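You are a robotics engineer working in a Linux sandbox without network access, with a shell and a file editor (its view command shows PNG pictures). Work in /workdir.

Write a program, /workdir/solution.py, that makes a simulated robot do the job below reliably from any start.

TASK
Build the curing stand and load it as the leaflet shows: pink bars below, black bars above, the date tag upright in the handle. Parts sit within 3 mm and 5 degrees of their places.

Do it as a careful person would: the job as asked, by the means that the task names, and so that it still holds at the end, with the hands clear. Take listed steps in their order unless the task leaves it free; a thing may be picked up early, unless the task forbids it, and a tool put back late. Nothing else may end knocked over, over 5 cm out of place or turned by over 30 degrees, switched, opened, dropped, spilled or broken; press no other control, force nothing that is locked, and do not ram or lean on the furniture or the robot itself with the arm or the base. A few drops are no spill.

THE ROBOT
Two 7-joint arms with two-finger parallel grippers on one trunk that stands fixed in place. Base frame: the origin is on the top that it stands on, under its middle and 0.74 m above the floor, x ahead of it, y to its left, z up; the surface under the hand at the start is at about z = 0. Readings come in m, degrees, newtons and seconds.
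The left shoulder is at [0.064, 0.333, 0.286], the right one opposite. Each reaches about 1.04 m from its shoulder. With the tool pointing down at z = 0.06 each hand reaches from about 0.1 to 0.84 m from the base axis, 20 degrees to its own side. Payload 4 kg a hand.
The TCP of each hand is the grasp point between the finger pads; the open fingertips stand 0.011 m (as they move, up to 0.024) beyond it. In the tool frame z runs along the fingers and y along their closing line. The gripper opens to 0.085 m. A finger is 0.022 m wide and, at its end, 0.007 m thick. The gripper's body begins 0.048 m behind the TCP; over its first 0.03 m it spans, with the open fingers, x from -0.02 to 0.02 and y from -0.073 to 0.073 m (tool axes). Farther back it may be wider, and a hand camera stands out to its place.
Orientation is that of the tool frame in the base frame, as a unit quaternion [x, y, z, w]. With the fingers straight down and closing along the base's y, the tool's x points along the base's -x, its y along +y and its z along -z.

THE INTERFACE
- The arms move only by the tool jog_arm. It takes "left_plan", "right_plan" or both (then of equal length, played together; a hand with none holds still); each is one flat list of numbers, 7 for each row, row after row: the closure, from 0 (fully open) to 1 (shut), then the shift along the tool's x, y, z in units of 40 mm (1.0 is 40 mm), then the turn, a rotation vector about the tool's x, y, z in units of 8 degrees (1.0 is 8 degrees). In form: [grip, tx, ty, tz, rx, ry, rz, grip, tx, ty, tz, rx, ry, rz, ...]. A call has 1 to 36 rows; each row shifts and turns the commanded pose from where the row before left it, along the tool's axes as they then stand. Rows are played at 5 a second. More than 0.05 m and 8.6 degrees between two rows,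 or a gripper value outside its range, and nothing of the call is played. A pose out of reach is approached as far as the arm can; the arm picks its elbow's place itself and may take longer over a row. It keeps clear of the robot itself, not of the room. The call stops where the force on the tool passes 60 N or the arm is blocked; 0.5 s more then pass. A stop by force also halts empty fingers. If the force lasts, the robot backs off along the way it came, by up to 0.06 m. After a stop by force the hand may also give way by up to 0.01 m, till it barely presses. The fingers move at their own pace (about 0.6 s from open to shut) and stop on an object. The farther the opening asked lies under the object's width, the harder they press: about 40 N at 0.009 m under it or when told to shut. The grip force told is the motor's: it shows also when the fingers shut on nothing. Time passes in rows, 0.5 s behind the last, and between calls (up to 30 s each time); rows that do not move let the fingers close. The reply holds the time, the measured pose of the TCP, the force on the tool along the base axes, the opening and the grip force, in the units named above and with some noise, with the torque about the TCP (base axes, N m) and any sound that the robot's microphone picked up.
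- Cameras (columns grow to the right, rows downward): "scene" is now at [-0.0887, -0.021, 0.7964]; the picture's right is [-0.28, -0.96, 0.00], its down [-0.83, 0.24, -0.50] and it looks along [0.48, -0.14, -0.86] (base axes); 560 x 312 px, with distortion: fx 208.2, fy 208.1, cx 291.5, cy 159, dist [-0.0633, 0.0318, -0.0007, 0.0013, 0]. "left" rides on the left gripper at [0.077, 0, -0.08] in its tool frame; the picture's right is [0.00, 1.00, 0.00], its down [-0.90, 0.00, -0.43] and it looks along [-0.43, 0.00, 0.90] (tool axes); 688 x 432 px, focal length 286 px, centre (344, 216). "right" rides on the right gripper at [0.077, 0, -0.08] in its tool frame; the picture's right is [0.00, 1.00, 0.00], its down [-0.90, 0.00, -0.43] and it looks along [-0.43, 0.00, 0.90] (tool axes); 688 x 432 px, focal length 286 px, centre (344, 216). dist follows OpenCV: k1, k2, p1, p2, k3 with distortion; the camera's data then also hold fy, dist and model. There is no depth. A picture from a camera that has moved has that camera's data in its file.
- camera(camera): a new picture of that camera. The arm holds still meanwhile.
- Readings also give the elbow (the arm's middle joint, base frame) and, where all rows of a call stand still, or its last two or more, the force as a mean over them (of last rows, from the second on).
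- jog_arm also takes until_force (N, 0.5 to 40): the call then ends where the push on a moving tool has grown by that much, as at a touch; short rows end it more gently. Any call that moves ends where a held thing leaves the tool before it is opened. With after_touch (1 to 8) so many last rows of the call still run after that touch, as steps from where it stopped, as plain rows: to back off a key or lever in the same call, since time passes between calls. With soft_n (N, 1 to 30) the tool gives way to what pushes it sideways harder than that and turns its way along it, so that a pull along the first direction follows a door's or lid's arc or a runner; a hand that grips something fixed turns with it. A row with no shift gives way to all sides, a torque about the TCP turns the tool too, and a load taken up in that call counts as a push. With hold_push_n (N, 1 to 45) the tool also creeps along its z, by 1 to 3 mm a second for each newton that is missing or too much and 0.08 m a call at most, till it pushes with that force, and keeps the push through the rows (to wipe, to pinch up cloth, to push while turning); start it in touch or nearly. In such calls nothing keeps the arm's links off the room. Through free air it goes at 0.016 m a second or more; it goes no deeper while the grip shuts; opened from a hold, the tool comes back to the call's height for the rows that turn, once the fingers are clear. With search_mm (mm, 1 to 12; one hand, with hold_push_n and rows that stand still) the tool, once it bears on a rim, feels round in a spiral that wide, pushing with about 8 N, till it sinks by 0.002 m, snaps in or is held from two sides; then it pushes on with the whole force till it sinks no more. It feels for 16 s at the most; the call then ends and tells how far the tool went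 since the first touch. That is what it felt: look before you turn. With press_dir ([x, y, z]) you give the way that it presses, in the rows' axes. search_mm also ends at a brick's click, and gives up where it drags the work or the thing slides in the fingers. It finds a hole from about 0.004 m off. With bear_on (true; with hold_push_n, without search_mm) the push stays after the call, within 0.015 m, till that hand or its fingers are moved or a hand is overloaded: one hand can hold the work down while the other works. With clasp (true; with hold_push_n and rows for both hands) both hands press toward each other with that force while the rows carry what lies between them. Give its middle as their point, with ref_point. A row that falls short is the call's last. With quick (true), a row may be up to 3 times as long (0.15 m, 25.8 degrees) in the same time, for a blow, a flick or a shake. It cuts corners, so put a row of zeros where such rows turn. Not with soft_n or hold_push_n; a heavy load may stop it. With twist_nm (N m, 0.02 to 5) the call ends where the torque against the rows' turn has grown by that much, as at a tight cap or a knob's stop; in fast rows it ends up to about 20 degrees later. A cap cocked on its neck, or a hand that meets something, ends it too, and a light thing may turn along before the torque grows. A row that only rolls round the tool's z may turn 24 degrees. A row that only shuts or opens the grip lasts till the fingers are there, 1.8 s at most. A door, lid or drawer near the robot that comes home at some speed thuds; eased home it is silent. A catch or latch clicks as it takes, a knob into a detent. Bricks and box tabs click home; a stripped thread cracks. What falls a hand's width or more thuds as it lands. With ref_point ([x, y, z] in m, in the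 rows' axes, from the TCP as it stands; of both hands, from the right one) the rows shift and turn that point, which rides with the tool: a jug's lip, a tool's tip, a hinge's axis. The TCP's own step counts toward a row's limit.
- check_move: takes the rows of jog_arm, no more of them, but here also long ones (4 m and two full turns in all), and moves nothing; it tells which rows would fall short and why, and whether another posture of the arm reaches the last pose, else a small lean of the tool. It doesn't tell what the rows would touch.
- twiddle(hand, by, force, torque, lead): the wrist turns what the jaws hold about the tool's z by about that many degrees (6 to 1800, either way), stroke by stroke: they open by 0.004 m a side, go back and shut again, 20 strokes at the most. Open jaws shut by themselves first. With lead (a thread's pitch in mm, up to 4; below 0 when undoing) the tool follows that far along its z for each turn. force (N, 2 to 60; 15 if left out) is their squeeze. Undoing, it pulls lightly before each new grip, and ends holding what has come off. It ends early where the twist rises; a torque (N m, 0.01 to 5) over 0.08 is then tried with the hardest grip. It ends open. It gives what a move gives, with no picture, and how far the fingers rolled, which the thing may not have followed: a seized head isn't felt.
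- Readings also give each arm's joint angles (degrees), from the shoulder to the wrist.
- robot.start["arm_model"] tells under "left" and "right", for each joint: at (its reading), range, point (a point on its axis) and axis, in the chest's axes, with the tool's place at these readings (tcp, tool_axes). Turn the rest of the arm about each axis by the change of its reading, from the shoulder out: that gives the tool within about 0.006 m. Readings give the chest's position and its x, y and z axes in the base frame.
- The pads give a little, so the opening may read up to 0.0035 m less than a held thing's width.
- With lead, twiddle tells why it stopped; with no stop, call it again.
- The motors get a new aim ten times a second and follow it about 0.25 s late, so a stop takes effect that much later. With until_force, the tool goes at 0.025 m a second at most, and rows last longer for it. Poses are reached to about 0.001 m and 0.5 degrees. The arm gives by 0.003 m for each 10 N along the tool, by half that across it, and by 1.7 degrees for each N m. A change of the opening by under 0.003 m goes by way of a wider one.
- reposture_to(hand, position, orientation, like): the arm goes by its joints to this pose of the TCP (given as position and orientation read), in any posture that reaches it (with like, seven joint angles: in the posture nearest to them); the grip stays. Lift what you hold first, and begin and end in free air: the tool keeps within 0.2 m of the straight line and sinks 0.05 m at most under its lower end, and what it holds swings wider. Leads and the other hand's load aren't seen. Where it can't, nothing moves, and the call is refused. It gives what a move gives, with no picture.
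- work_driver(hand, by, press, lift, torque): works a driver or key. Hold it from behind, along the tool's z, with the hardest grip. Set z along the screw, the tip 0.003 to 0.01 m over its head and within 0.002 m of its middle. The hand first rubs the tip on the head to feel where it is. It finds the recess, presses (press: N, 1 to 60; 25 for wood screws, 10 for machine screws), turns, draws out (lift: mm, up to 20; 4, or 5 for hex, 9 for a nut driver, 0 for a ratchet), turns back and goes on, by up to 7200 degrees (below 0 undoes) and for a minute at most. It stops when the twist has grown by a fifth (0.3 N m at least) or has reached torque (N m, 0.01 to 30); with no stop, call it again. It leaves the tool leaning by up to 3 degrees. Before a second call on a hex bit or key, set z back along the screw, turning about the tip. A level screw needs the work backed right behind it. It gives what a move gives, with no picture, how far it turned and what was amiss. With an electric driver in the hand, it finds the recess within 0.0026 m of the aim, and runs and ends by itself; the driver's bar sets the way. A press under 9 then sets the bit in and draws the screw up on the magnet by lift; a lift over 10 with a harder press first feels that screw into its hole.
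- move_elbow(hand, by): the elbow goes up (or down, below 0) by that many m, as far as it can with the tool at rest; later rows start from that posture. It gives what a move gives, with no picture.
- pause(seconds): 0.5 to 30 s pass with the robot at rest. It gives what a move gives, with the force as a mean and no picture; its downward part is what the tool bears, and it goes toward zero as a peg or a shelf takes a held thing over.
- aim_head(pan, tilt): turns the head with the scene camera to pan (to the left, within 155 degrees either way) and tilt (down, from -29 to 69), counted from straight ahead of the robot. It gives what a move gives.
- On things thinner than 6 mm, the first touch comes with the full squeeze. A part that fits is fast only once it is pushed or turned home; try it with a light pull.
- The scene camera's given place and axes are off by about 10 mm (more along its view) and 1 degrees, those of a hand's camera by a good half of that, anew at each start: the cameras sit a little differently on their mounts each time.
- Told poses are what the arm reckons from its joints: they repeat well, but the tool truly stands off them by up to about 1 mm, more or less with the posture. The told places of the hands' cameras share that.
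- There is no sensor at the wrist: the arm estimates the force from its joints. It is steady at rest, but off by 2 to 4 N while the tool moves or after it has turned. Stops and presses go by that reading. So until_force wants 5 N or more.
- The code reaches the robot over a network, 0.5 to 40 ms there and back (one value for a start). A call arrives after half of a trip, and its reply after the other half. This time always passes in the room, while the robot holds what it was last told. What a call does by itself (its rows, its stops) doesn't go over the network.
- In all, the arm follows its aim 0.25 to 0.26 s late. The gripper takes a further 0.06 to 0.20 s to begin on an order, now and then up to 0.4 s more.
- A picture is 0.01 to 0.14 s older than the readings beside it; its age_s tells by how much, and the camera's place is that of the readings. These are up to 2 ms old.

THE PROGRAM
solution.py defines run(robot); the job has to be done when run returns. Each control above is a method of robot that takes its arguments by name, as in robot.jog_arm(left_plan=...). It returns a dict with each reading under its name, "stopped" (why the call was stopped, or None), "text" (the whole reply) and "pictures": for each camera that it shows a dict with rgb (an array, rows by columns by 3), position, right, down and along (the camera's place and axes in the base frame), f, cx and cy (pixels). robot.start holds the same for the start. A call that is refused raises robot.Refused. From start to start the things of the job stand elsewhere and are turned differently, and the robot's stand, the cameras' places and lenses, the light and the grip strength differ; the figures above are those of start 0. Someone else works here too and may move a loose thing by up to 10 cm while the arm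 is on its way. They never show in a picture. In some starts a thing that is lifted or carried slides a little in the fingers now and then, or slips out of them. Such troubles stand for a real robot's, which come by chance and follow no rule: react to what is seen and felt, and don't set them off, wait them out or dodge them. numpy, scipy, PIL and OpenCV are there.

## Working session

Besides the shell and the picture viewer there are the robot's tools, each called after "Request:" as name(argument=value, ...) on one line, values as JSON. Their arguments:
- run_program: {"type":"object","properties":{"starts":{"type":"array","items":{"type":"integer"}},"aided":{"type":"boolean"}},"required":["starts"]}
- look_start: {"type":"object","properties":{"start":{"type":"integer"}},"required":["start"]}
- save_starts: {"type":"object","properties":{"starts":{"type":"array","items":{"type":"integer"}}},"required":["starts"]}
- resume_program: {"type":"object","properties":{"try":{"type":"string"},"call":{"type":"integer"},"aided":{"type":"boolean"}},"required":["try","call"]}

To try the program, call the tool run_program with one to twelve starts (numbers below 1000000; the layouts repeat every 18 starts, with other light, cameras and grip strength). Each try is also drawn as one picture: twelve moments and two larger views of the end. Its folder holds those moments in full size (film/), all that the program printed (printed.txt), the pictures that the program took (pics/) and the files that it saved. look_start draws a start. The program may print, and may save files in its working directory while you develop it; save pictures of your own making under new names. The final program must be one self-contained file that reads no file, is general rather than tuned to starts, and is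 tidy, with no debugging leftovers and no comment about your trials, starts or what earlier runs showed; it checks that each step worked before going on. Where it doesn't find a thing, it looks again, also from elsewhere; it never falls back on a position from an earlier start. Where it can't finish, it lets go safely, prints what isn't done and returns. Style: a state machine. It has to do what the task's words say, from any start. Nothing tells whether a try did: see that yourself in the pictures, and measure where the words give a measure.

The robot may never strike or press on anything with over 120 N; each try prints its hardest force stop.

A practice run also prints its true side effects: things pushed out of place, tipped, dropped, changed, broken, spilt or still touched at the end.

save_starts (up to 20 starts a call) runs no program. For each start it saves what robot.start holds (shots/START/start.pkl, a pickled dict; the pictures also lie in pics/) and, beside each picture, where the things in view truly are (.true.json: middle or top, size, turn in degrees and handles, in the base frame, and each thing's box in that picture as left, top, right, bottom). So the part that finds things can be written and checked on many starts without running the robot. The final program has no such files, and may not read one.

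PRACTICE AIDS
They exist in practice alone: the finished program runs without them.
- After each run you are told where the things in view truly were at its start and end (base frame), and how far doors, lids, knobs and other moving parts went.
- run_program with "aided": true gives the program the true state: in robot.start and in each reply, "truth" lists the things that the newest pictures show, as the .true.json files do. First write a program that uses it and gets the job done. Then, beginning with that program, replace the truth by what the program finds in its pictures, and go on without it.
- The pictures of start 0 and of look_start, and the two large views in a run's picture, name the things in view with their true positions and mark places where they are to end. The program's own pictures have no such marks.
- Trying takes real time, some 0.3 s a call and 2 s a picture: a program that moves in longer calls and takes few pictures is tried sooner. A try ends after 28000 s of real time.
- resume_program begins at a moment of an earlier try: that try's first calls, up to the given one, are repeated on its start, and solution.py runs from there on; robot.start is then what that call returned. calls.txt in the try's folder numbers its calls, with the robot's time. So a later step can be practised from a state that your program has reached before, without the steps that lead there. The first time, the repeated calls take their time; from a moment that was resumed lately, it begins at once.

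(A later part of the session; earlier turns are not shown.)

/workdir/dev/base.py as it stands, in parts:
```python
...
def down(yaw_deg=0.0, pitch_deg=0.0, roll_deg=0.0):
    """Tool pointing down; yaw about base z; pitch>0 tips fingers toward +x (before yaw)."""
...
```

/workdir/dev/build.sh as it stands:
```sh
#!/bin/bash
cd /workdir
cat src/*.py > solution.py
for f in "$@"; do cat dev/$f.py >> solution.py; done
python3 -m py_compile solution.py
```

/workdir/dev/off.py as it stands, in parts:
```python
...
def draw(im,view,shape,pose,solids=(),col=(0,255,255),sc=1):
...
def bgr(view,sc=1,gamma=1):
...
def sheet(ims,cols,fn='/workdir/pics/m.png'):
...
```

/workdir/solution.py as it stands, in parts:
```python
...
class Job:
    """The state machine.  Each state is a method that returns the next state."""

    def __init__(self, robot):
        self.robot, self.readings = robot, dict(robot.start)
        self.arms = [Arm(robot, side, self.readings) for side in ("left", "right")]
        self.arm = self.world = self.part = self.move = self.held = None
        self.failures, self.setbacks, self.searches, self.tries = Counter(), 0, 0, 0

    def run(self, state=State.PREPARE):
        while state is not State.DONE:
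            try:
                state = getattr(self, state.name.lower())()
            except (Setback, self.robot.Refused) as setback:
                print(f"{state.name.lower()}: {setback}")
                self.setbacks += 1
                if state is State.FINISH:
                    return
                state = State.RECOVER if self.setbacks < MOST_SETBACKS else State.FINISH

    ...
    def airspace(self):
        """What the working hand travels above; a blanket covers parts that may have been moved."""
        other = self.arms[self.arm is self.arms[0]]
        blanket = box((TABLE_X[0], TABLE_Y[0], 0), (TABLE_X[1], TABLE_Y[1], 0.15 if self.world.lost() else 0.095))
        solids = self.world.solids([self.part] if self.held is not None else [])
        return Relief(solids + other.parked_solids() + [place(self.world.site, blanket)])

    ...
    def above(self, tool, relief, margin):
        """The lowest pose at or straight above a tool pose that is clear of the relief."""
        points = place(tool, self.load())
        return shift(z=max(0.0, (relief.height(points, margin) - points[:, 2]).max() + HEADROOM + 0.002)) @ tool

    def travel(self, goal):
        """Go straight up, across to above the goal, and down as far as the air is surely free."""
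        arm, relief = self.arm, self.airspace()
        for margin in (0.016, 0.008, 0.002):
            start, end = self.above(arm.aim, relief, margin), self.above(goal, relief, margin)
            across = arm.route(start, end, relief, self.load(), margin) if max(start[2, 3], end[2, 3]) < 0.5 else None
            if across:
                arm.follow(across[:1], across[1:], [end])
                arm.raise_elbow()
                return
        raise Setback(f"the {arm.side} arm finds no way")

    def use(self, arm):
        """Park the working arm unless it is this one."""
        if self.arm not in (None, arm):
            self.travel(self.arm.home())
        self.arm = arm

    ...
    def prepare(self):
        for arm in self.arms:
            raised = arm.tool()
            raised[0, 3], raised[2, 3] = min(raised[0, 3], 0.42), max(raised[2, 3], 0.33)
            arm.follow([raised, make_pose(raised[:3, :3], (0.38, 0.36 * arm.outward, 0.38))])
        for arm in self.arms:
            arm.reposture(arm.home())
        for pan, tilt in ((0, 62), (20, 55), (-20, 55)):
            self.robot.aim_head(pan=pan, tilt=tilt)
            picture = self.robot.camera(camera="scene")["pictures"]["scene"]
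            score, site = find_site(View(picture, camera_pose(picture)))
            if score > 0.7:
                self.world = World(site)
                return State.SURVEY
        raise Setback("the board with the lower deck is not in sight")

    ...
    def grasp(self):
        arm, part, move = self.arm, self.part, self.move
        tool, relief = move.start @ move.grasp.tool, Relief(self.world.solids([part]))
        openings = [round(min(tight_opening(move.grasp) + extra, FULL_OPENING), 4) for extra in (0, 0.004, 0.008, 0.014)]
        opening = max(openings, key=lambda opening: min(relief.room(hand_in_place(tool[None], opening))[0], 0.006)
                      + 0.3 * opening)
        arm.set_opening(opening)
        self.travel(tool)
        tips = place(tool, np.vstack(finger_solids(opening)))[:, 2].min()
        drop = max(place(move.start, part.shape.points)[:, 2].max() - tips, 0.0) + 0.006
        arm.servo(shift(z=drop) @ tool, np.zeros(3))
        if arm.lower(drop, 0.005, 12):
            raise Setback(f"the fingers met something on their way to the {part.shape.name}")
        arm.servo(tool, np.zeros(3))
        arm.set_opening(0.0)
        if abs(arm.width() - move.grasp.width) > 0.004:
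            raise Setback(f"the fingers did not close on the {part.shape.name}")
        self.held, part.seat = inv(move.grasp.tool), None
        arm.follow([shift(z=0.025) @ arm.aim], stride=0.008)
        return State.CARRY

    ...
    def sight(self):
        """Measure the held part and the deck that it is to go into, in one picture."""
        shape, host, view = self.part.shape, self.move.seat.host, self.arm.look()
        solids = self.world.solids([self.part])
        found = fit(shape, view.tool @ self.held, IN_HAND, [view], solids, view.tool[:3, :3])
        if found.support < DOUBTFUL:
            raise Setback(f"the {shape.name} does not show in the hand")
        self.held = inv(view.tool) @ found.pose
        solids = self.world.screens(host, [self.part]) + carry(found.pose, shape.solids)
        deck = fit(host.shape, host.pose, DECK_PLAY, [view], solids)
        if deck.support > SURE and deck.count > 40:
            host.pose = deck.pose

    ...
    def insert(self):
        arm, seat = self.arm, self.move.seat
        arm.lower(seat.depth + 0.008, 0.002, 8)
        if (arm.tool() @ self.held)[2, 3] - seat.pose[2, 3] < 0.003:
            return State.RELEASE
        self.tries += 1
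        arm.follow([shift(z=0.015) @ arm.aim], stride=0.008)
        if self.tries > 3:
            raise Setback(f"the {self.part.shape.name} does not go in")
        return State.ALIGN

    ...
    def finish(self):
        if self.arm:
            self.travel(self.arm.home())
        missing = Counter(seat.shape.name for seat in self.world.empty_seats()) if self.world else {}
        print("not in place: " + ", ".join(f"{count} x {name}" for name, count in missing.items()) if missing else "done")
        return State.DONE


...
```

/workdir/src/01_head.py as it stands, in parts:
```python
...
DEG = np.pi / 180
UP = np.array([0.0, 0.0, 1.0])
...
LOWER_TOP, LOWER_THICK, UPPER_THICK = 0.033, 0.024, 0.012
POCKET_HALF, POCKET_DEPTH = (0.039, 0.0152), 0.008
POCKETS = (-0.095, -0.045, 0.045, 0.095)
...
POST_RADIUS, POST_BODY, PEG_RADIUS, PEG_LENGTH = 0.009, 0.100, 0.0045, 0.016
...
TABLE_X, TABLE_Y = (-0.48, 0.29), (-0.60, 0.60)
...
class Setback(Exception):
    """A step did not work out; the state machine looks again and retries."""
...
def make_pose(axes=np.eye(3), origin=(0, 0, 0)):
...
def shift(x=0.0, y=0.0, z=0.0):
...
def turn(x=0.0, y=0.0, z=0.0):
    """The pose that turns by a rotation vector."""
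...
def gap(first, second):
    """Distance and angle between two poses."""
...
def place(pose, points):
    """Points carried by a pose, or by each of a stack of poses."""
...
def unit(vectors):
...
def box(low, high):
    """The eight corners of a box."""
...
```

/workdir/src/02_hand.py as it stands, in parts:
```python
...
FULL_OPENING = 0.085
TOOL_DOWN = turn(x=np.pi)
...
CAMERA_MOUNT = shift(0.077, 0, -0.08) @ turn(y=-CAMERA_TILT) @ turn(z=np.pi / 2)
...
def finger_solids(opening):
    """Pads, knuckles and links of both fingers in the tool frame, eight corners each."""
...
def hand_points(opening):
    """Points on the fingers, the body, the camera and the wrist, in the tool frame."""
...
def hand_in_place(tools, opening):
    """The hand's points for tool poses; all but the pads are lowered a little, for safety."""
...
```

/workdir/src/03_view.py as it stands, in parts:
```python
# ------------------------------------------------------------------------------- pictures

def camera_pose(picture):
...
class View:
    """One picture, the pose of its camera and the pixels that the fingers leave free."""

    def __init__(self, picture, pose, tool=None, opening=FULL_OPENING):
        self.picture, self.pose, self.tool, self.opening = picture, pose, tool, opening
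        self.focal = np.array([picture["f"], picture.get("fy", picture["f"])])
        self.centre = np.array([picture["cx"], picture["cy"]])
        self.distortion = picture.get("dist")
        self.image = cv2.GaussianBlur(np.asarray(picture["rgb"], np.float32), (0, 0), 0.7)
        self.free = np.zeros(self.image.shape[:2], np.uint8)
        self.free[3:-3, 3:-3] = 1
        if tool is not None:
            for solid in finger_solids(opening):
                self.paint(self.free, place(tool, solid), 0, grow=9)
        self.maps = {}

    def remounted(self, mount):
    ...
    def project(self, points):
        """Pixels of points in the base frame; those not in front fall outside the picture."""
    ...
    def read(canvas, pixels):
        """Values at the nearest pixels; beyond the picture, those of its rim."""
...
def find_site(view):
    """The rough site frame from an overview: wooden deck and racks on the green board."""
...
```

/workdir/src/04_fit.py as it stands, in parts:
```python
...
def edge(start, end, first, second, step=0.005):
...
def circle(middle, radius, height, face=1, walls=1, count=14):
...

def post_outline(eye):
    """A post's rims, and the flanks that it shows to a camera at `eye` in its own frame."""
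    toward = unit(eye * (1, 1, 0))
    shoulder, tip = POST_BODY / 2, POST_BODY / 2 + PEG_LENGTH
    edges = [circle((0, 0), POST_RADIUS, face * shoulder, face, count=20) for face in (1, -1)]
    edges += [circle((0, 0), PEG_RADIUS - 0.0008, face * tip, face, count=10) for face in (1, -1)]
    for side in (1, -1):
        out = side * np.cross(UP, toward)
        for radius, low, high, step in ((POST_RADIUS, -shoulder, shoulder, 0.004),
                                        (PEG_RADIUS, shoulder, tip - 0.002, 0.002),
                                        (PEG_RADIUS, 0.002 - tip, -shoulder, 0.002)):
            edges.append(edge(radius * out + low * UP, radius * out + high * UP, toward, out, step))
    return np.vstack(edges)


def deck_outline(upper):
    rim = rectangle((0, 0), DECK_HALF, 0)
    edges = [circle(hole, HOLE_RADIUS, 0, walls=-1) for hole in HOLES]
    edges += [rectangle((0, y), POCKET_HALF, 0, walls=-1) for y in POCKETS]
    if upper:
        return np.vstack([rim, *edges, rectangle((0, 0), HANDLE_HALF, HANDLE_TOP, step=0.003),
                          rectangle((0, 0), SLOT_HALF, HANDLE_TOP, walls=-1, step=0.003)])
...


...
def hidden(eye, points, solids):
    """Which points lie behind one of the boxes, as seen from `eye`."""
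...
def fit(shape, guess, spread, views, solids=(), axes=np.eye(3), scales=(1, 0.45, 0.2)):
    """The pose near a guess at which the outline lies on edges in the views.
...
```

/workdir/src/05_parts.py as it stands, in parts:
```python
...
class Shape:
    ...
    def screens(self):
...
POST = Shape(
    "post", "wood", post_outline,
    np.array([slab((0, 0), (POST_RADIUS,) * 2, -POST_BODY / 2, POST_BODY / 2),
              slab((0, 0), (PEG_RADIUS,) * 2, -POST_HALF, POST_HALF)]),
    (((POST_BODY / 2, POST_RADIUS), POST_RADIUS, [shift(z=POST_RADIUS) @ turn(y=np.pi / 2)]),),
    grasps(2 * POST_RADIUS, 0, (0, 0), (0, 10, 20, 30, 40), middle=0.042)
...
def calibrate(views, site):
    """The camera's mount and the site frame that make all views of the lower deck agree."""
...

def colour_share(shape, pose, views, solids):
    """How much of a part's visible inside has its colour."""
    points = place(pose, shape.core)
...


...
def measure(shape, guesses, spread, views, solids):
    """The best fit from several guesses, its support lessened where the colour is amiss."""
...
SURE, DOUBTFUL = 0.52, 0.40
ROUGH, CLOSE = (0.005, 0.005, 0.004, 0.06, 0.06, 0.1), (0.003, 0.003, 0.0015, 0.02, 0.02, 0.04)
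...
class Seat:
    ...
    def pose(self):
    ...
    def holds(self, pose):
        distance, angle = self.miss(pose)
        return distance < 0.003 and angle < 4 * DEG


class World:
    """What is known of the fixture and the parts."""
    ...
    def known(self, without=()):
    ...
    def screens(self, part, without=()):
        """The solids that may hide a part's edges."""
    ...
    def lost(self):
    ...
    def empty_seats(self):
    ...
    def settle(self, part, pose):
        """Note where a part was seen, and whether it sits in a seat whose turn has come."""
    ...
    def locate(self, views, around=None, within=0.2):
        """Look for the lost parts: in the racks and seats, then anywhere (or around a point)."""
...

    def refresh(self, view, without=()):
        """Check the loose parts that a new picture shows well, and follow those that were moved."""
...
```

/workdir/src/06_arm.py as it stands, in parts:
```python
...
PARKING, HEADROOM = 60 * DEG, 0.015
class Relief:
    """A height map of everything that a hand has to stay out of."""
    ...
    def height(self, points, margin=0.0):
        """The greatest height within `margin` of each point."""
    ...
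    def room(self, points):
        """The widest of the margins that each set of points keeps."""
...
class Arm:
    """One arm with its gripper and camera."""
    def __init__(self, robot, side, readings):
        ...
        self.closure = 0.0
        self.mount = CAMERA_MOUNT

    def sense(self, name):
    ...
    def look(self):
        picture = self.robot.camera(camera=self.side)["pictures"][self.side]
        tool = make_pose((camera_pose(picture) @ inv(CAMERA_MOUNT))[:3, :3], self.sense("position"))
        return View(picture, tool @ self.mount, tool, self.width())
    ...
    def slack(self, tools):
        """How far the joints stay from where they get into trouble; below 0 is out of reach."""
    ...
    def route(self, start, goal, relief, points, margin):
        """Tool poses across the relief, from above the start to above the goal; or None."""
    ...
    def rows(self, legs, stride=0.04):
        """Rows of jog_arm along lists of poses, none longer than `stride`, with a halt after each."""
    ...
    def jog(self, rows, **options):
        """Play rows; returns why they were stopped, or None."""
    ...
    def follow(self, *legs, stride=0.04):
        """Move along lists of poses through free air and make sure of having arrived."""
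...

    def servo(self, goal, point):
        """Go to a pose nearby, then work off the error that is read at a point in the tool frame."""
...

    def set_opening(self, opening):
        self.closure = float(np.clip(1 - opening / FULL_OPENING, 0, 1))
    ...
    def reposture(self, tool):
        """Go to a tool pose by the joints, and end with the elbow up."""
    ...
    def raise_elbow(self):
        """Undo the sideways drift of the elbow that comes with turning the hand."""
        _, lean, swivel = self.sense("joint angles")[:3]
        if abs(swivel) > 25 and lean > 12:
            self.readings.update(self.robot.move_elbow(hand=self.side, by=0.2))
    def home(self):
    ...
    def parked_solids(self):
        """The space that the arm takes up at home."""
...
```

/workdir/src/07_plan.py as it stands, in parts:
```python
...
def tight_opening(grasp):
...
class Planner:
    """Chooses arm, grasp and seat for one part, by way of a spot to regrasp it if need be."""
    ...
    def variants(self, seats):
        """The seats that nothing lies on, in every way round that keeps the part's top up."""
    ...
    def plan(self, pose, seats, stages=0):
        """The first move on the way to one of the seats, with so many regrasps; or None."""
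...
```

```bash
cd /workdir && python3 - <<'EOF'
p='src/06_arm.py';s=open(p).read()
old=s[s.index('    def servo(self'):s.index('    def set_opening')]
new='''    def trimmed(self, goal):
        """The aim that brings the tool to a goal nearby, if it stays off its aim as it is now."""
        return goal @ inv(self.tool()) @ self.aim

    def lower(self, goal, stride, force):
        """Go down to a goal until the tool is pushed back; returns why it stopped, or None.

        The arm ignores steps under a millimetre, so the sideways trim goes with the first step down.
        """
        end = self.trimmed(goal)
        first = shift(z=max(self.aim[2, 3] - 0.002 - end[2, 3], 0.0)) @ end
        return self.jog(self.rows([[first, end]], stride), until_force=force)

'''
s=s.replace(old,new).replace('abs(swivel) > 25','abs(swivel) > 35')
open(p,'w').write(s)
p='src/01_head.py';s=open(p).read()
s=s.replace('(0.039, 0.0152), 0.008','(0.039, 0.0152), 0.006')
open(p,'w').write(s)
p='src/05_parts.py';s=open(p).read()
s=s.replace('distance < 0.003 and angle < 4 * DEG','distance < 0.0032 and angle < 3.5 * DEG')
old=s[s.index('    def refresh(self'):]
new='''    def refresh(self, views, parts):
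        """Check those of the parts that new pictures show well, and follow the ones that have moved."""
        for part in parts:
            solids = self.screens(part)
            showing = [view for view in views if norm(part.pose[:3, 3] - view.pose[:3, 3]) < 0.5
                       and visible_share(part.shape, part.pose, view, solids) > 0.6]
            if showing:
                found = measure(part.shape, [part.pose], CLOSE, showing, solids)
                if found.support < DOUBTFUL:
                    part.lost, part.seat = True, None
                elif found.support > SURE and gap(found.pose, part.pose)[0] > 0.004:
                    self.settle(part, found.pose)
'''
s=s.replace(old,new)
s=s.replace('''def colour_share(''','''def visible_share(shape, pose, view, solids):
    points = place(pose, shape.points[::3])
    return np.mean((view.read(view.free, view.project(points)) > 0) & ~hidden(view.pose[:3, 3], points, solids))


def colour_share(''')
open(p,'w').write(s)
p='src/03_view.py';s=open(p).read()
s=s.replace('''    """One picture, the pose of its camera and the pixels that the fingers leave free."""
''','''    """One picture, the pose of its camera and the pixels that the fingers leave free."""
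''')
open(p,'w').write(s)
EOF
cat > src/08_job.py <<'EOF'
# ------------------------------------------------------------------------------- the job

class State(Enum):
    PREPARE = auto()
    SURVEY = auto()
    SEARCH = auto()
    CHOOSE = auto()
    APPROACH = auto()
    GRASP = auto()
    CARRY = auto()
    ALIGN = auto()
    INSERT = auto()
    RELEASE = auto()
    CHECK = auto()
    RECOVER = auto()
    FINISH = auto()
    DONE = auto()


# Camera stations of the left arm in the site frame: x, y, z and heading; the right arm mirrors them.
OVERVIEWS = ((-0.06, 0.52, 0.36, 45), (0.07, 0.38, 0.36, 0), (-0.02, 0.30, 0.36, -90), (-0.12, 0.20, 0.36, 0))
CLOSE_UPS = ((-0.01, 0.0, 0.20, 0), (-0.03, 0.01, 0.20, -90), (-0.03, 0.04, 0.20, 70))
IN_HAND = (0.004, 0.0004, 0.004, 0.008, 0.07, 0.008)
DECK_PLAY = (0.0015, 0.0015, 0.001, 0.004, 0.004, 0.008)
SQUEEZE = 0.011
MOST_SETBACKS, MOST_SEARCHES = 30, 6


class Job:
    """The state machine.  Each state is a method that returns the next state."""

    def __init__(self, robot):
        self.robot, self.readings = robot, dict(robot.start)
        self.arms = [Arm(robot, side, self.readings) for side in ("left", "right")]
        self.arm = self.world = self.part = self.move = self.held = None
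        self.failures, self.setbacks, self.searches, self.tries = Counter(), 0, 0, 0

    def run(self, state=State.PREPARE):
        while state is not State.DONE:
            try:
                state = getattr(self, state.name.lower())()
            except (Setback, self.robot.Refused) as setback:
                print(f"{state.name.lower()}: {setback}")
                self.setbacks += 1
                if state is State.FINISH:
                    return
                state = State.RECOVER if self.setbacks < MOST_SETBACKS else State.FINISH

    # moving about

    def airspace(self):
        """What the working hand travels above; a blanket covers parts that may have been moved."""
        other = self.arms[self.arm is self.arms[0]]
        blanket = box((TABLE_X[0], TABLE_Y[0], 0), (TABLE_X[1], TABLE_Y[1], 0.15 if self.world.lost() else 0.095))
        solids = self.world.solids([self.part] if self.held is not None else [])
        return Relief(solids + other.parked_solids() + [place(self.world.site, blanket)])

    def load(self):
        """Points on the hand and on what it holds, in the tool frame; an empty hand may open and shut."""
        if self.held is None:
            return np.vstack([hand_points(FULL_OPENING), hand_points(0.012)[hand_points(0.012)[:, 2] > -0.02]])
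        return np.vstack([hand_points(self.move.grasp.width), place(self.held, self.part.shape.points)])

    def above(self, tool, relief, margin=0.016):
        """The lowest pose at or straight above a tool pose that is clear of the relief."""
        points = place(tool, self.load())
        return shift(z=max(0.0, (relief.height(points, margin) - points[:, 2]).max() + HEADROOM + 0.002)) @ tool

    def travel(self, goal):
        """Go straight up, across to above the goal, and down as far as the air is surely free."""
        arm, relief = self.arm, self.airspace()
        for margin in (0.016, 0.008, 0.002):
            start, end = self.above(arm.aim, relief, margin), self.above(goal, relief, margin)
            across = arm.route(start, end, relief, self.load(), margin) if max(start[2, 3], end[2, 3]) < 0.5 else None
            if across:
                arm.follow(across[:1], across[1:], [end])
                arm.raise_elbow()
                self.mind_grip()
                return
        raise Setback(f"the {arm.side} arm finds no way")

    def use(self, arm):
        """Park the working arm unless it is this one."""
        if self.arm not in (None, arm):
            self.travel(self.arm.home())
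        self.arm = arm

    def gripping(self):
        width = self.move.grasp.width
        return abs(self.arm.width() - width) < min(0.005, 0.6 * width)

    def mind_grip(self):
        if self.held is not None and not self.gripping():
            raise Setback(f"the {self.part.shape.name} has slipped out of the fingers")

    # looking

    def look_from(self, stations):
        views = []
        for x, y, z, yaw in stations:
            side = self.arm.outward
            self.travel(self.world.site @ shift(x, side * y, z) @ turn(z=side * yaw * DEG) @ TOOL_DOWN)
            views.append(self.arm.look())
        return views

    def look_at(self, tool, pose):
        """A picture of the part at a pose, with open fingers, from above and behind a grasp."""
        arm, relief, solids = self.arm, self.airspace(), self.world.screens(self.part)

        def merit(station):
            view = View(arm.picture, station @ arm.mount, station)
            return (min(visible_share(self.part.shape, pose, view, solids), 0.8) - 2 * norm(station[:3, 3] - tool[:3, 3])
                    - (arm.slack(station) < 0))

        self.travel(max((self.above(shift(z=0.045) @ tool @ shift(z=-back), relief) for back in (0, 0.04, 0.08, 0.12)),
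                        key=merit))
        if arm.closure:
            arm.set_opening(FULL_OPENING)
        return arm.look()

    def measure_host(self, view, pose):
        """Measure the deck of the present seat anew, beside the part at a pose."""
        host = self.move.seat.host
        solids = self.world.screens(host, [self.part]) + carry(pose, self.part.shape.solids)
        found = fit(host.shape, host.pose, DECK_PLAY, [view], solids)
        if found.support > SURE and found.count > 40:
            host.pose = found.pose

    def measure_held(self):
        """Measure the held part and the deck that it is to go into, in one picture."""
        shape, view = self.part.shape, self.arm.look()
        found = fit(shape, view.tool @ self.held, IN_HAND, [view], self.world.screens(self.part), view.tool[:3, :3])
        if found.support < DOUBTFUL:
            raise Setback(f"the {shape.name} does not show in the hand")
        self.held = inv(view.tool) @ found.pose
        self.measure_host(view, found.pose)

    # states

    def prepare(self):
        for arm in self.arms:
            raised = arm.tool()
            raised[0, 3], raised[2, 3] = min(raised[0, 3], 0.42), max(raised[2, 3], 0.33)
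            arm.follow([raised, make_pose(raised[:3, :3], (0.38, 0.36 * arm.outward, 0.38))])
        for arm in self.arms:
            arm.reposture(arm.home())
        for pan, tilt in ((0, 62), (20, 55), (-20, 55)):
            self.robot.aim_head(pan=pan, tilt=tilt)
            picture = self.robot.camera(camera="scene")["pictures"]["scene"]
            score, site = find_site(View(picture, camera_pose(picture)))
            if score > 0.7:
                self.world = World(site)
                return State.SURVEY
        raise Setback("the board with the lower deck is not in sight")

    def survey(self):
        views = []
        for arm in self.arms:
            self.use(arm)
            seen = self.look_from(OVERVIEWS + CLOSE_UPS)
            arm.mount, site = calibrate(seen[len(OVERVIEWS):] + seen[:len(OVERVIEWS)], self.world.site)
            views += [view.remounted(arm.mount) for view in seen]
            self.world = World(site)
        self.world.locate(views)
        return State.CHOOSE

    def search(self):
        world = self.world
        self.searches += 1
        spot = world.lost()[0].pose[:3, 3]
        views = []
        for arm in sorted(self.arms, key=lambda arm: norm(arm.shoulder - spot)):
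            if world.lost():
                self.use(arm)
                seen = self.look_from(OVERVIEWS)
                world.refresh(seen, world.known())
                views += seen
                world.locate(views)
        return State.CHOOSE

    def choose(self):
        world, self.move = self.world, None
        if not world.empty_seats():
            return State.FINISH
        shape = world.empty_seats()[0].shape
        seats = [seat for seat in world.empty_seats() if seat.shape is shape]
        loose = [part for part in world.known() if part.shape is shape and not part.seat]
        if world.lost() and self.searches < (2 if loose else MOST_SEARCHES):
            return State.SEARCH
        planners = [Planner(world, self.arms, part, self.failures) for part in loose]
        for stages in range(3):
            plans = [(planner.plan(planner.part.pose, planner.variants(seats), stages), planner.part) for planner in planners]
            plans = [(move, part) for move, part in plans if move]
            if plans:
                self.move, self.part = min(plans, key=lambda plan: plan[0].cost + 0.7 * (plan[0].arm is not self.arm))
                return State.APPROACH
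        print(f"found no way to take a {shape.name}")
        return State.FINISH

    def approach(self):
        world, part, move = self.world, self.part, self.move
        self.use(move.arm)
        view = self.look_at(move.start @ move.grasp.tool, move.start)
        found = measure(part.shape, [move.start], CLOSE, [view], world.screens(part))
        if found.support < SURE:
            raise Setback(f"the {part.shape.name} is not where it was")
        distance, angle = gap(move.start, found.pose)
        part.pose = move.start = found.pose
        world.refresh([view], [other for other in world.known([part]) if not other.seat])
        if world.lost() and self.searches < 2 or distance > 0.004 or angle > 4 * DEG:
            return State.CHOOSE
        return State.GRASP

    def grasp(self):
        arm, part, move = self.arm, self.part, self.move
        tool, relief = move.start @ move.grasp.tool, Relief(self.world.solids([part]))
        opening = max((round(min(tight_opening(move.grasp) + extra, FULL_OPENING), 4) for extra in (0, 0.004, 0.008, 0.014)),
                      key=lambda width: min(relief.room(hand_in_place(tool[None], width))[0], 0.006) + 0.3 * width)
        self.travel(tool)
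        arm.set_opening(opening)
        tips = place(tool, np.vstack(finger_solids(opening)))[:, 2].min()
        arm.follow([shift(z=max(place(move.start, part.shape.points)[:, 2].max() - tips, 0.0) + 0.008) @ tool], stride=0.02)
        if arm.lower(tool, 0.005, 12):
            raise Setback(f"the fingers met something on their way to the {part.shape.name}")
        arm.set_opening(move.grasp.width - SQUEEZE)
        if not self.gripping():
            arm.set_opening(opening)
            raise Setback(f"the fingers did not close on the {part.shape.name}")
        self.held, part.seat = inv(move.grasp.tool), None
        arm.follow([shift(z=0.03) @ arm.aim], stride=0.008)
        self.mind_grip()
        return State.CARRY

    def carry(self):
        seat = self.move.seat
        self.travel(shift(z=seat.depth + 0.025) @ seat.pose @ inv(self.held))
        self.tries = 0
        return State.ALIGN

    def align(self):
        arm, seat = self.arm, self.move.seat
        self.measure_held()
        goal = shift(z=seat.depth + 0.012) @ seat.pose @ inv(self.held)
        arm.follow([make_pose(goal[:3, :3], np.r_[goal[:2, 3], arm.aim[2, 3]])], [goal], stride=0.02)
        self.mind_grip()
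        self.measure_held()
        arm.follow([arm.trimmed(shift(z=seat.depth + 0.005) @ seat.pose @ inv(self.held))])
        return State.INSERT

    def insert(self):
        arm, seat = self.arm, self.move.seat
        arm.lower(shift(z=-0.006) @ seat.pose @ inv(self.held), 0.0025, 8)
        self.mind_grip()
        if (arm.tool() @ self.held)[2, 3] - seat.pose[2, 3] < 0.003:
            return State.RELEASE
        self.tries += 1
        arm.follow([shift(z=seat.depth + 0.02) @ seat.pose @ inv(self.held)], stride=0.008)
        if self.tries > 3:
            raise Setback(f"the {self.part.shape.name} does not go in")
        return State.ALIGN

    def release(self):
        arm, part, move = self.arm, self.part, self.move
        arm.set_opening(tight_opening(move.grasp))
        self.held, part.pose = None, move.seat.pose
        arm.follow([shift(z=0.04) @ arm.aim], stride=0.01)
        return State.CHECK

    def check(self):
        world, part = self.world, self.part
        view = self.look_at(part.pose @ self.move.grasp.tool, part.pose)
        self.measure_host(view, part.pose)
        found = measure(part.shape, [self.move.seat.pose], CLOSE, [view], world.screens(part))
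        if found.support < SURE:
            raise Setback(f"the {part.shape.name} is not where it was put")
        world.settle(part, found.pose)
        self.searches = 0
        return State.CHOOSE

    def recover(self):
        if self.world is None:
            return State.PREPARE
        if self.move:
            self.failures[self.part, self.move.arm, self.move.grasp] += 1
            if self.held is not None and self.gripping():
                return State.FINISH
            if self.held is not None:
                self.part.pose = self.arm.tool() @ self.held
            self.part.lost, self.part.seat, self.held, self.move, self.searches = True, None, None, None, 0
        self.travel(self.arm.aim)
        self.arm.set_opening(FULL_OPENING)
        return State.CHOOSE

    def finish(self):
        missing = Counter(seat.shape.name for seat in self.world.empty_seats()) if self.world else {}
        print("not in place: " + ", ".join(f"{count} x {name}" for name, count in missing.items()) if missing else "done")
        if self.arm:
            self.travel(self.arm.home())
        return State.DONE


def run(robot):
    Job(robot).run()
EOF
python3 - <<'EOF'
p='/workdir/src/06_arm.py';s=open(p).read()
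s=s.replace('''        picture = self.robot.camera(camera=self.side)["pictures"][self.side]
''','''        picture = self.picture = self.robot.camera(camera=self.side)["pictures"][self.side]
''').replace('''        self.mount = CAMERA_MOUNT
''','''        self.mount, self.picture = CAMERA_MOUNT, None
''')
open(p,'w').write(s)
EOF
dev/build.sh log
```

```text
(no output)
```

Request:
run_program(starts=[0])

```text
start 0: the program ran to its end; ended at 424 s after 217 calls; force stops 0; side effects: cs post2 is still touched; picture: runs/015_start0/film.png
truly, at the start (base frame, m): upper deck middle [0.232, -0.13, 0.035], turned -90.0 degrees; post middle [0.272, 0.085, 0.077], turned -90.0 degrees; post middle [0.272, 0.15, 0.077], turned -90.0 degrees; post middle [0.272, -0.345, 0.077], turned -90.0 degrees; post middle [0.272, -0.41, 0.077], turned -90.0 degrees; rose soap middle [0.356, 0.377, 0.042], turned -85.0 degrees; rose soap middle [0.111, -0.183, 0.042], turned 64.0 degrees; rose soap middle [0.334, 0.206, 0.051], turned 42.0 degrees; rose soap middle [0.505, -0.6, 0.014], turned 40.0 degrees; charcoal soap middle [0.193, -0.504, 0.051], turned -36.0 degrees; charcoal soap middle [0.424, 0.219, 0.051], turned 164.0 degrees; charcoal soap middle [0.348, -0.338, 0.051], turned -130.0 degrees; charcoal soap middle [0.226, 0.227, 0.051], turned -5.0 degrees; date tag middle [0.199, -0.377, 0.036], turned -90.0 degrees; leaflet middle [0.582, -0.13, 0.133], turned -90.0 degrees; lower deck middle [0.392, -0.13, 0.021], turned -90.0 degrees
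truly, at the end (base frame, m): upper deck middle [0.232, -0.13, 0.035], turned -90.0 degrees; post middle [0.349, 0.005, 0.083], turned 30.0 degrees; post middle [0.435, 0.005, 0.083], turned -150.0 degrees; post middle [0.268, 0.687, 0.286], turned 29.0 degrees; post middle [0.435, -0.265, 0.083], turned -132.0 degrees; rose soap middle [0.393, -0.174, 0.069], turned 0.0 degrees; rose soap middle [0.391, -0.226, 0.069], turned -180.0 degrees; rose soap middle [0.393, -0.035, 0.069], turned 0.0 degrees; rose soap middle [0.393, -0.085, 0.069], turned 180.0 degrees; charcoal soap middle [0.193, -0.504, 0.051], turned -36.0 degrees; charcoal soap middle [0.424, 0.219, 0.051], turned 164.0 degrees; charcoal soap middle [0.348, -0.338, 0.051], turned -130.0 degrees; charcoal soap middle [0.226, 0.227, 0.051], turned -5.0 degrees; date tag middle [0.2, -0.377, 0.036], turned -90.0 degrees; slat middle [0.097, -0.915, 0.009], turned -92.0 degrees; washcloth middle [0.256, -1.004, 0.02], its own corners [[0.263, -1.007, 0.003], [0.31, -1.108, 0.003], [0.157, -0.981, 0.003], [0.3, -0.862, 0.004]], 32% lying open
align: the post does not show in the hand
not in place: 1 x post, 1 x upper deck, 4 x black bar, 1 x date tag
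```

```bash
cd /workdir; cat > dev/brief.sh <<'EOF'
#!/bin/bash
# short account of a run
grep -E "^  (->|!!|left|lost)|^(SEARCH|FINISH)|seat False|Error|File " $1/log.txt | cut -c1-170
EOF
chmod +x dev/brief.sh; dev/brief.sh runs/015_start0; awk '/-> post/{f=1} f' runs/015_start0/log.txt | cut -c1-190 | grep -E "fit (post|lower)|until|^[A-Z]" | head -80
```

```text
  lost [] cpu 10.0
  -> pink bar 6 right cost 0.0 lean 0 width 28 depth 6 from [334.85 205.93  50.25] to [392.3 -35.1  68.5] cpu 1.4
  left [ 0.04 -0.35  0.31  0.13 -0.04 -0.02]
  -> pink bar 3 left cost 0.2 lean 0 width 28 depth 6 from [356.4  377.07  40.89] to [ 392.53 -174.88   68.56] cpu 0.9
  left [-0.45  0.61 -0.46  0.1  -0.22  0.13]
  -> pink bar 12 left cost 0.7 lean 15 width 28 depth 6 from [ 110.98 -183.26   41.36] to [ 392.92 -224.81   68.96] cpu 0.5
  left [-0.07 -0.69  0.96  0.11 -0.19  0.11]
  -> pink bar 9 right cost 3.5 lean 75 width 75 depth 0 from [ 505.62 -599.59   13.73] to [ 472.72 -610.04   41.5 ] cpu 0.4
  left [-0.53 -0.04  0.76  0.25  0.08  0.12]
  seat False lost False
  -> pink bar 9 right cost 0.6 lean 0 width 28 depth 6 from [ 471.76 -610.66   39.95] to [391.41 -85.44  68.19] cpu 0.2
  left [ 0.4   0.17  0.35  0.02 -0.06 -0.03]
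  -> post 2 right cost 0.0 lean 0 width 18 depth 16 from [272.17 150.21  76.99] to [435.19   5.07  83.46] cpu 1.4
  left [-0.03  0.07 -0.55  0.27  0.07  0.02]
  -> post 5 right cost 0.0 lean 0 width 18 depth 16 from [272.37  84.79  77.53] to [349.45   5.11  83.46] cpu 1.0
  left [ 0.11 -0.3  36.14 -0.06  0.3   0.07]
  left [-0.15  0.32 -0.17 -0.3  -0.06  0.01]
  -> post 11 right cost 0.5 lean 10 width 18 depth 16 from [ 272.25 -410.43   77.24] to [ 435.54 -264.86   83.63] cpu 0.6
  left [-0.4  -0.22 -0.01 -0.05  0.2  -0.14]
  -> post 8 left cost 0.3 lean 10 width 18 depth 16 from [ 272.21 -345.44   77.22] to [ 349.53 -265.59   83.23] cpu 0.3
  !! Setback('the post does not show in the hand')
FINISH (#216)
APPROACH (#141)
      fit post s=0.71 n=103 d [ 0.35 -0.4  -0.2  -0.37 -0.17  0.01] sig [0.44 0.63 1.31 0.48 0.42 2.29] at [272.52 149.81  76.78]
      fit post s=0.71 n=105 d [-0.03 -0.02 -0.22 -0.3  -0.12 -0.01] sig [0.47 1.08 1.26 0.6  0.42 2.29] at [272.34  84.77  77.32]
GRASP (#143)
   #147 297s jog_arm r rows=12 {'until_force': 12} p=[272.2 149.7 117.5] F=[ 1. -0.  1.] w=39.6 g=0 J=[ 57  41 -15  86  11  55  46]
CARRY (#149)
ALIGN (#150)
      fit post s=0.50 n=80 d [ 0.24 -0.1  -0.79  0.01  1.26 -0.  ] sig [1.29 0.2  1.51 0.22 0.89 0.46] at [435.27   5.28 177.69]
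      fit lower deck s=0.85 n=77 d [ 0.12  0.07  0.06  0.    0.   -0.02] sig [0.79 0.45 0.87 0.22 0.23 0.31] at [ 392.51 -129.9    33.44]
      fit post s=0.46 n=78 d [-0.52  0.03 -0.46 -0.04 -0.89  0.  ] sig [1.3  0.23 1.49 0.25 0.89 0.46] at [434.98   5.   111.07]
      fit lower deck s=0.90 n=62 d [ 0.05  0.07 -0.01 -0.01 -0.    0.02] sig [0.76 0.44 0.77 0.22 0.22 0.3 ] at [ 392.57 -129.83   33.43]
INSERT (#154)
   #155 310s jog_arm r rows=12 {'until_force': 8} p=[435.7   5.5 123.7] F=[ 0. -0.  2.] w=18.0 g=36 J=[41 37  0 90  0 54 19] STOP stopped in row 12 (right hand): the force on the tool change
RELEASE (#155)
CHECK (#157)
      fit lower deck s=0.75 n=95 d [ 0.12  0.03 -0.01  0.    0.    0.01] sig [0.55 0.48 0.67 0.19 0.22 0.22] at [ 392.68 -129.8    33.42]
      fit post s=0.72 n=103 d [ 0.19 -0.04 -0.04 -0.1   0.01 -0.  ] sig [0.42 0.67 1.34 0.48 0.38 2.29] at [435.64   5.21  83.45]
CHOOSE (#160)
APPROACH (#160)
      fit post s=0.68 n=104 d [-0.17  0.17 -0.07  0.11 -0.19 -0.  ] sig [0.71 0.43 1.34 0.38 0.53 2.29] at [272.2   84.96  77.47]
GRASP (#162)
   #166 329s jog_arm r rows=13 {'until_force': 12} p=[272.9  85.  119.4] F=[ 1. -0.  1.] w=40.0 g=0 J=[ 75  34  19  99 -14  49 -80]
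CARRY (#168)
ALIGN (#169)
      fit post s=0.46 n=79 d [-0.95 -0.    0.03 -0.17  0.07 -0.  ] sig [1.33 0.25 1.6  0.27 0.84 0.46] at [350.43   4.43 178.68]
      fit lower deck s=0.92 n=53 d [-0.23  0.11  0.05 -0.    0.    0.03] sig [0.83 0.52 0.91 0.22 0.23 0.33] at [ 392.45 -129.69   33.46]
      fit post s=0.50 n=79 d [-0.17  0.09  0.   -0.12 -0.05 -0.  ] sig [1.27 0.2  1.57 0.21 0.85 0.46] at [349.41   4.96 111.97]
      fit lower deck s=0.85 n=63 d [ 0.07 -0.02  0.07 -0.02  0.   -0.02] sig [0.56 0.56 0.7  0.18 0.22 0.23] at [ 392.51 -129.71   33.54]
INSERT (#173)
   #174 343s jog_arm r rows=12 {'until_force': 8} p=[350.    7.  139.8] F=[ 2.  1. -1.] w=18.0 g=35 J=[ 46  29  -5 101   3  50  38] STOP stopped in row 6 (right hand): the force on the tool 
ALIGN (#175)
      fit post s=0.52 n=77 d [ 0.09  0.05 -0.12  0.11 -0.39 -0.  ] sig [1.29 0.2  1.55 0.22 0.82 0.46] at [349.5    5.   119.79]
      fit lower deck s=0.89 n=64 d [-0.05 -0.04  0.04 -0.   -0.   -0.01] sig [0.56 0.55 0.71 0.18 0.22 0.23] at [ 392.46 -129.75   33.58]
      fit post s=0.51 n=77 d [ 0.07  0.    0.1   0.02  0.14 -0.  ] sig [1.32 0.2  1.54 0.22 0.83 0.46] at [349.4    4.62 111.68]
      fit lower deck s=0.85 n=63 d [ 0.07 -0.13  0.11 -0.    0.   -0.01] sig [0.57 0.55 0.7  0.18 0.22 0.23] at [ 392.54 -129.87   33.68]
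INSERT (#179)
   #180 350s jog_arm r rows=12 {'until_force': 8} p=[349.1   6.4 125.5] F=[-2.  0. -0.] w=18.0 g=34 J=[ 46  31  -5 102   4  47  38] STOP stopped in row 11 (right hand): the force on the tool
RELEASE (#180)
CHECK (#182)
      fit lower deck s=0.86 n=81 d [-0.09 -0.02 -0.06  0.01  0.   -0.03] sig [0.39 0.57 0.74 0.19 0.23 0.18] at [ 392.44 -129.9    33.62]
      fit post s=0.72 n=103 d [ 0.23 -0.32  0.02 -0.12  0.15  0.01] sig [0.22 0.74 1.33 0.52 0.32 2.29] at [349.55   4.74  83.64]
CHOOSE (#185)
APPROACH (#185)
      fit post s=0.71 n=104 d [-0.12  0.27 -0.02  0.3  -0.21  0.  ] sig [0.75 0.45 1.3  0.37 0.49 2.29] at [ 272.13 -410.16   77.22]
      fit post s=0.75 n=89 d [-0.13  0.54 -0.12  0.17 -0.22 -0.  ] sig [0.74 0.96 1.28 0.58 0.53 2.29] at [ 272.08 -344.91   77.1 ]
GRASP (#187)
   #191 370s jog_arm r rows=13 {'until_force': 12} p=[ 272.3 -410.6  118.6] F=[2. 1. 2.] w=40.5 g=0 J=[  2  17  31 133 -13  43   9]
CARRY (#193)
ALIGN (#194)
      fit post s=0.48 n=81 d [-0.68 -0.   -0.64 -0.11  0.03  0.02] sig [1.03 0.22 1.15 0.26 0.86 0.45] at [ 435.5  -264.44  177.75]
      fit lower deck s=0.73 n=113 d [ 0.29 -0.34 -0.23  0.03 -0.02  0.02] sig [0.6  0.45 0.8  0.22 0.22 0.24] at [ 392.74 -130.24   33.39]
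      fit post s=0.47 n=81 d [-0.04 -0.02  0.07  0.03  0.07 -0.  ] sig [1.1  0.23 1.19 0.25 0.88 0.45] at [ 435.47 -265.38  110.59]
      fit lower deck s=0.79 n=78 d [-0.33 -0.18  0.08  0.01 -0.01 -0.05] sig [0.72 0.46 0.72 0.21 0.22 0.29] at [ 392.41 -130.42   33.47]
INSERT (#198)
   #199 383s jog_arm r rows=13 {'until_force': 8} p=[ 435.4 -266.3  124.7] F=[ 1. -0.  0.] w=17.6 g=36 J=[ 20  28  25 111 -26  52 -40] STOP stopped in row 12 (right hand): the force on the t
RELEASE (#199)
CHECK (#201)
      fit lower deck s=0.75 n=76 d [ 0.03 -0.08 -0.06  0.02 -0.01  0.04] sig [0.72 0.49 0.76 0.21 0.22 0.29] at [ 392.44 -130.5    33.42]
      fit post s=0.65 n=104 d [-0.71 -0.09 -0.03  0.12 -0.27  0.01] sig [0.54 0.74 1.3  0.49 0.41 2.29] at [ 434.82 -265.6    83.28]
CHOOSE (#204)
APPROACH (#204)
      fit post s=0.70 n=103 d [ 0.5   0.75 -0.07  0.14 -0.24 -0.01] sig [0.38 0.58 1.37 0.5  0.4  2.28] at [ 272.71 -344.69   77.16]
GRASP (#208)
   #212 410s jog_arm l rows=13 {'until_force': 12} p=[ 273.3 -345.3  118.2] F=[-2. -0.  1.] w=40.5 g=0 J=[ 72  58  -4  49   7  64 -17]
CARRY (#214)
ALIGN (#215)
      fit post s=0.34 n=67 d [-0.89 -0.1  -0.84 -0.13  0.03 -0.04] sig [1.27 0.28 1.57 0.3  0.72 0.45] at [ 348.66 -264.56  179.77]
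RECOVER (#216)
FINISH (#216)
```

```bash
cd /workdir && cat >> dev/off.py <<'EOF'
from PIL import Image
def run_views(d):
    """number -> (png, pkl) of a logged run"""
    d=glob.glob('/workdir/runs/'+d+'*')[0]
    vs=sorted(glob.glob(d+'/v*.pkl'),key=lambda f:int(f.split('/v')[-1][:-4]))
    ps=sorted([f for f in glob.glob(d+'/pics/*.png') if 'scene' not in f and not f.split('/')[-1].startswith('000')],key=lambda f:int(f.split('/')[-1].split('_')[0]))
    ps=ps[-len(vs):] if len(ps)>len(vs) else ps
    assert len(vs)==len(ps),(len(vs),len(ps))
    return {int(v.split('/v')[-1][:-4]):(p,v) for v,p in zip(vs,ps)}
def mkworld(s):
    w=World(s['site']);w.lower.pose=s['lower']
    for p,(pose,lost,seat) in zip(w.parts,s['parts']): p.pose,p.lost,p.seat=pose,lost,None if seat is None else w.seats[seat]
    return w
def lv(d,n):
    p,v=run_views(d)[n];side,pic,pose,tool,op,s=pickle.load(open(v,'rb'))
    pic['rgb']=np.array(Image.open(p).convert('RGB'))
    view=View(pic,pose,tool,op);view.side=side
    return view,s
def crop(im,c,h,w=None):
    w=w or h;c=np.array(c).astype(int);im=np.pad(im,((h,h),(w,w),(0,0)));c=np.clip(c,0,[im.shape[1]-2*w,im.shape[0]-2*h])
    return im[c[1]:c[1]+2*h,c[0]:c[0]+2*w]
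EOF
cat > dev/t_x.py <<'EOF'
exec(open('/workdir/dev/off.py').read())
print(list(run_views('015')))
ims=[]
for n in (151,153,172,197,216):
    v,s=lv('015',n);w=mkworld(s);p=w.parts[s['part']]
    f=fit(POST,v.tool@s['held'],IN_HAND,[v],w.screens(p),v.tool[:3,:3]);print(f.support)
    sc=3;im=bgr(v,sc,0.8);raw=im.copy();draw(im,v,POST,f.pose,w.screens(p),(0,0,255),sc=sc)
    c=v.project(f.pose[:3,3])*sc+(0,60)
    ims.append(np.vstack([crop(raw,c,250,140),crop(im,c,250,140)]))
sheet(ims,5)
EOF
python3 dev/t_x.py
```

```text
[8, 10, 12, 15, 18, 20, 22, 26, 28, 30, 32, 35, 38, 40, 42, 50, 52, 59, 62, 70, 73, 80, 82, 91, 93, 100, 104, 113, 115, 122, 124, 132, 134, 141, 143, 151, 153, 160, 162, 170, 172, 176, 178, 185, 187, 195, 197, 204, 208, 216]
0.49510571872246284
0.45710738041177795
0.4982472697437208
0.46993277689077856
0.34220848118248615
```

View /workdir/pics/m.png

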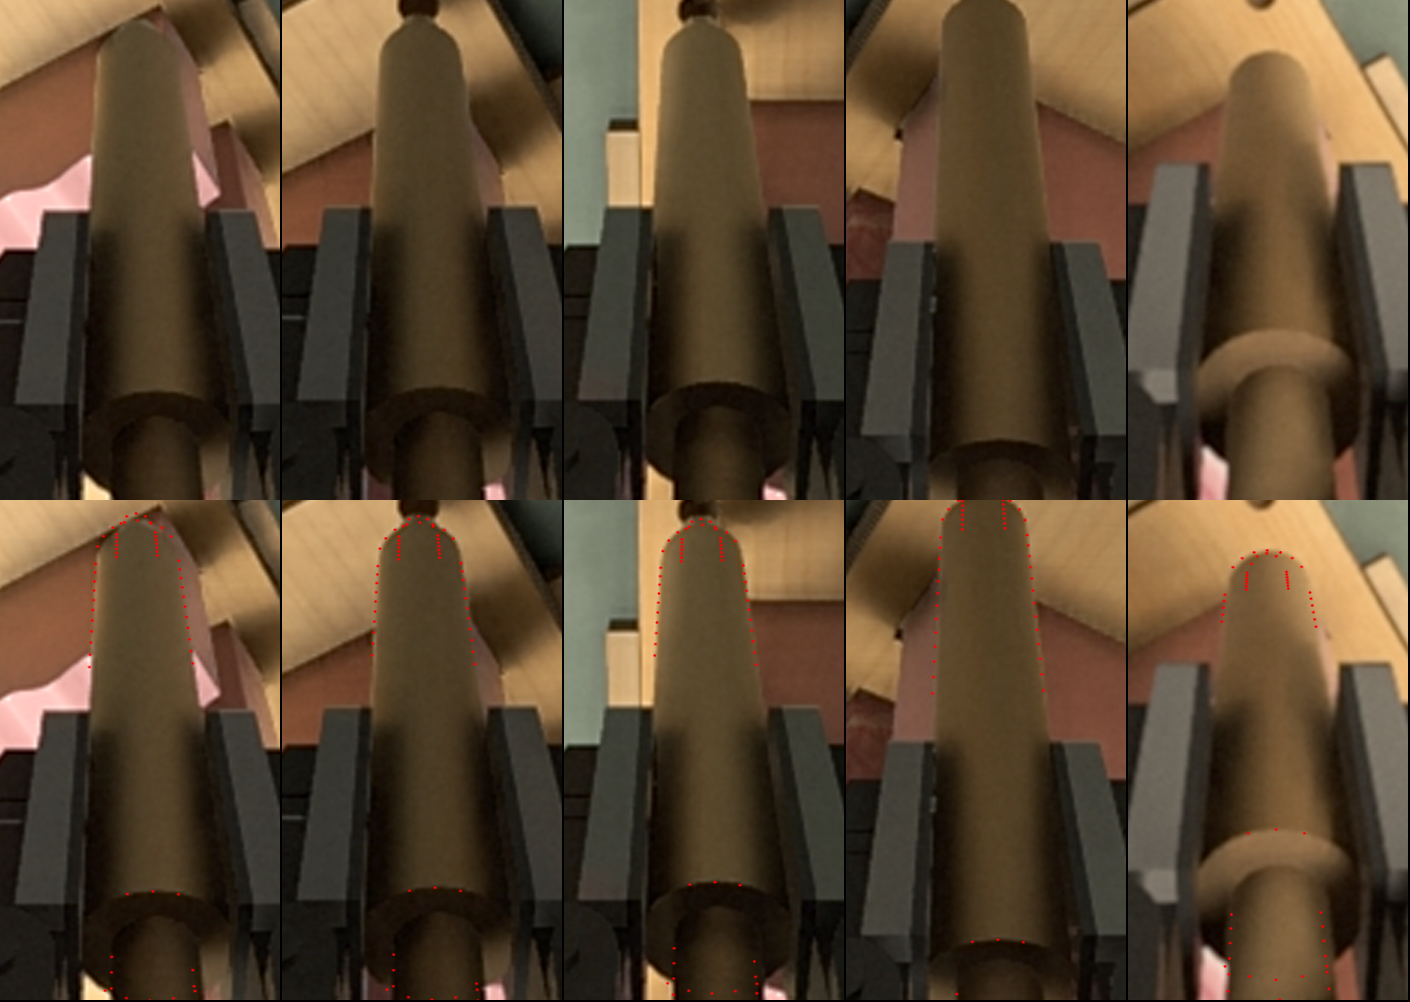

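```bash
cd /workdir && python3 - <<'EOF'
p='src/03_view.py';s=open(p).read()
s=s.replace('0, grow=9)','0, grow=4)')
open(p,'w').write(s)
p='src/04_fit.py';s=open(p).read()
old=s[s.index('def post_outline'):s.index('def deck_outline')]
new='''def post_outline(eye):
    """The rims and flanks that a post shows to a camera at `eye` in its own frame."""
    toward = unit(eye * (1, 1, 0))
    shoulder, tip = POST_BODY / 2, POST_BODY / 2 + PEG_LENGTH
    edges = [circle((0, 0), POST_RADIUS, face * shoulder, face, count=32) for face in (1, -1)]
    edges += [circle((0, 0), PEG_RADIUS - 0.0008, face * tip, face, count=10) for face in (1, -1)]
    for side, (radius, low, high, step) in product((1, -1), ((POST_RADIUS, -shoulder, shoulder, 0.004),
                                                             (PEG_RADIUS, shoulder, tip - 0.002, 0.002),
                                                             (PEG_RADIUS, 0.002 - tip, -shoulder, 0.002))):
        out = turn(z=side * np.arccos(min(0.9, radius / norm(eye[:2]))))[:3, :3] @ toward
        edges.append(edge(radius * out + low * UP, radius * out + high * UP, toward, out, step))
    outline = np.vstack(edges)
    rays = outline[:, :1] + np.linspace(0.002, 0.04, 12)[:, None] * unit(eye - outline[:, :1])
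    radii = np.select([np.abs(rays[..., 2]) < shoulder, np.abs(rays[..., 2]) < tip], [POST_RADIUS, PEG_RADIUS])
    return outline[(norm(rays[..., :2], axis=-1) > radii - 0.0002).all(1)]


'''
s=s.replace(old,new)
open(p,'w').write(s)
EOF
cat > dev/t_x.py <<'EOF'
exec(open('/workdir/dev/off.py').read())
ims=[]
for n in (151,153,170,172,176,178,195,197,216):
    v,s=lv('015',n);w=mkworld(s);p=w.parts[s['part']]
    for sp in ((0.0007,0.0003,0.0007,0.005,0.01,0.005),IN_HAND):
        g=v.tool@s['held'];f=fit(POST,g,sp,[v],w.screens(p),v.tool[:3,:3])
        tip=lambda P:1000*place(inv(v.tool)@P,np.array([[0,0,-0.066]]))[0]
        print(n,'%.2f %d'%(f.support,f.count),tip(f.pose),tip(g),end=' | ')
    print()
    if n in (151,172,197,216):
        sc=3;im=bgr(v,sc,0.8);draw(im,v,POST,f.pose,w.screens(p),(0,0,255),sc=sc)
        c=v.project(f.pose[:3,3])*sc+(0,110)
        ims.append(crop(im,c,330,140))
sheet(ims,5)
EOF
python3 dev/t_x.py
```

```text
151 0.38 77 [ -0.04  -0.05 107.96] [ -0.  -0. 108.] | 151 0.54 76 [  1.7   -0.13 107.13] [ -0.  -0. 108.] | 
153 0.49 77 [  1.66  -0.13 107.14] [  1.69  -0.11 107.19] | 153 0.57 77 [  0.22  -0.06 106.58] [  1.69  -0.11 107.19] | 
170 0.49 76 [ -0.28   0.02 107.78] [ -0.   0. 108.] | 170 0.60 77 [ -0.99   0.12 108.47] [ -0.   0. 108.] | 
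172 0.61 77 [ -0.98   0.32 108.  ] [ -0.88   0.19 108.03] | 172 0.62 77 [ -1.09   0.42 107.96] [ -0.88   0.19 108.03] | 
176 0.61 77 [ -1.1    0.44 108.12] [ -1.1    0.42 108.03] | 176 0.63 77 [ -1.45   0.37 107.84] [ -1.1    0.42 108.03] | 
178 0.60 77 [ -1.47   0.34 107.92] [ -1.45   0.34 107.91] | 178 0.61 77 [ -1.57   0.31 107.99] [ -1.45   0.34 107.91] | 
195 0.54 84 [ 18.44   0.06 105.77] [ 18.75   0.   106.36] | 195 0.57 84 [ 18.06   0.14 105.72] [ 18.75   0.   106.36] | 
197 0.54 84 [ 18.03   0.09 105.72] [ 18.1    0.12 105.71] | 197 0.54 84 [ 17.97   0.06 105.79] [ 18.1    0.12 105.71] | 
216 0.25 67 [-18.92  -0.09 106.01] [-18.75  -0.   106.36] | 216 0.52 67 [-19.74   0.03 105.39] [-18.75  -0.   106.36] | 
```

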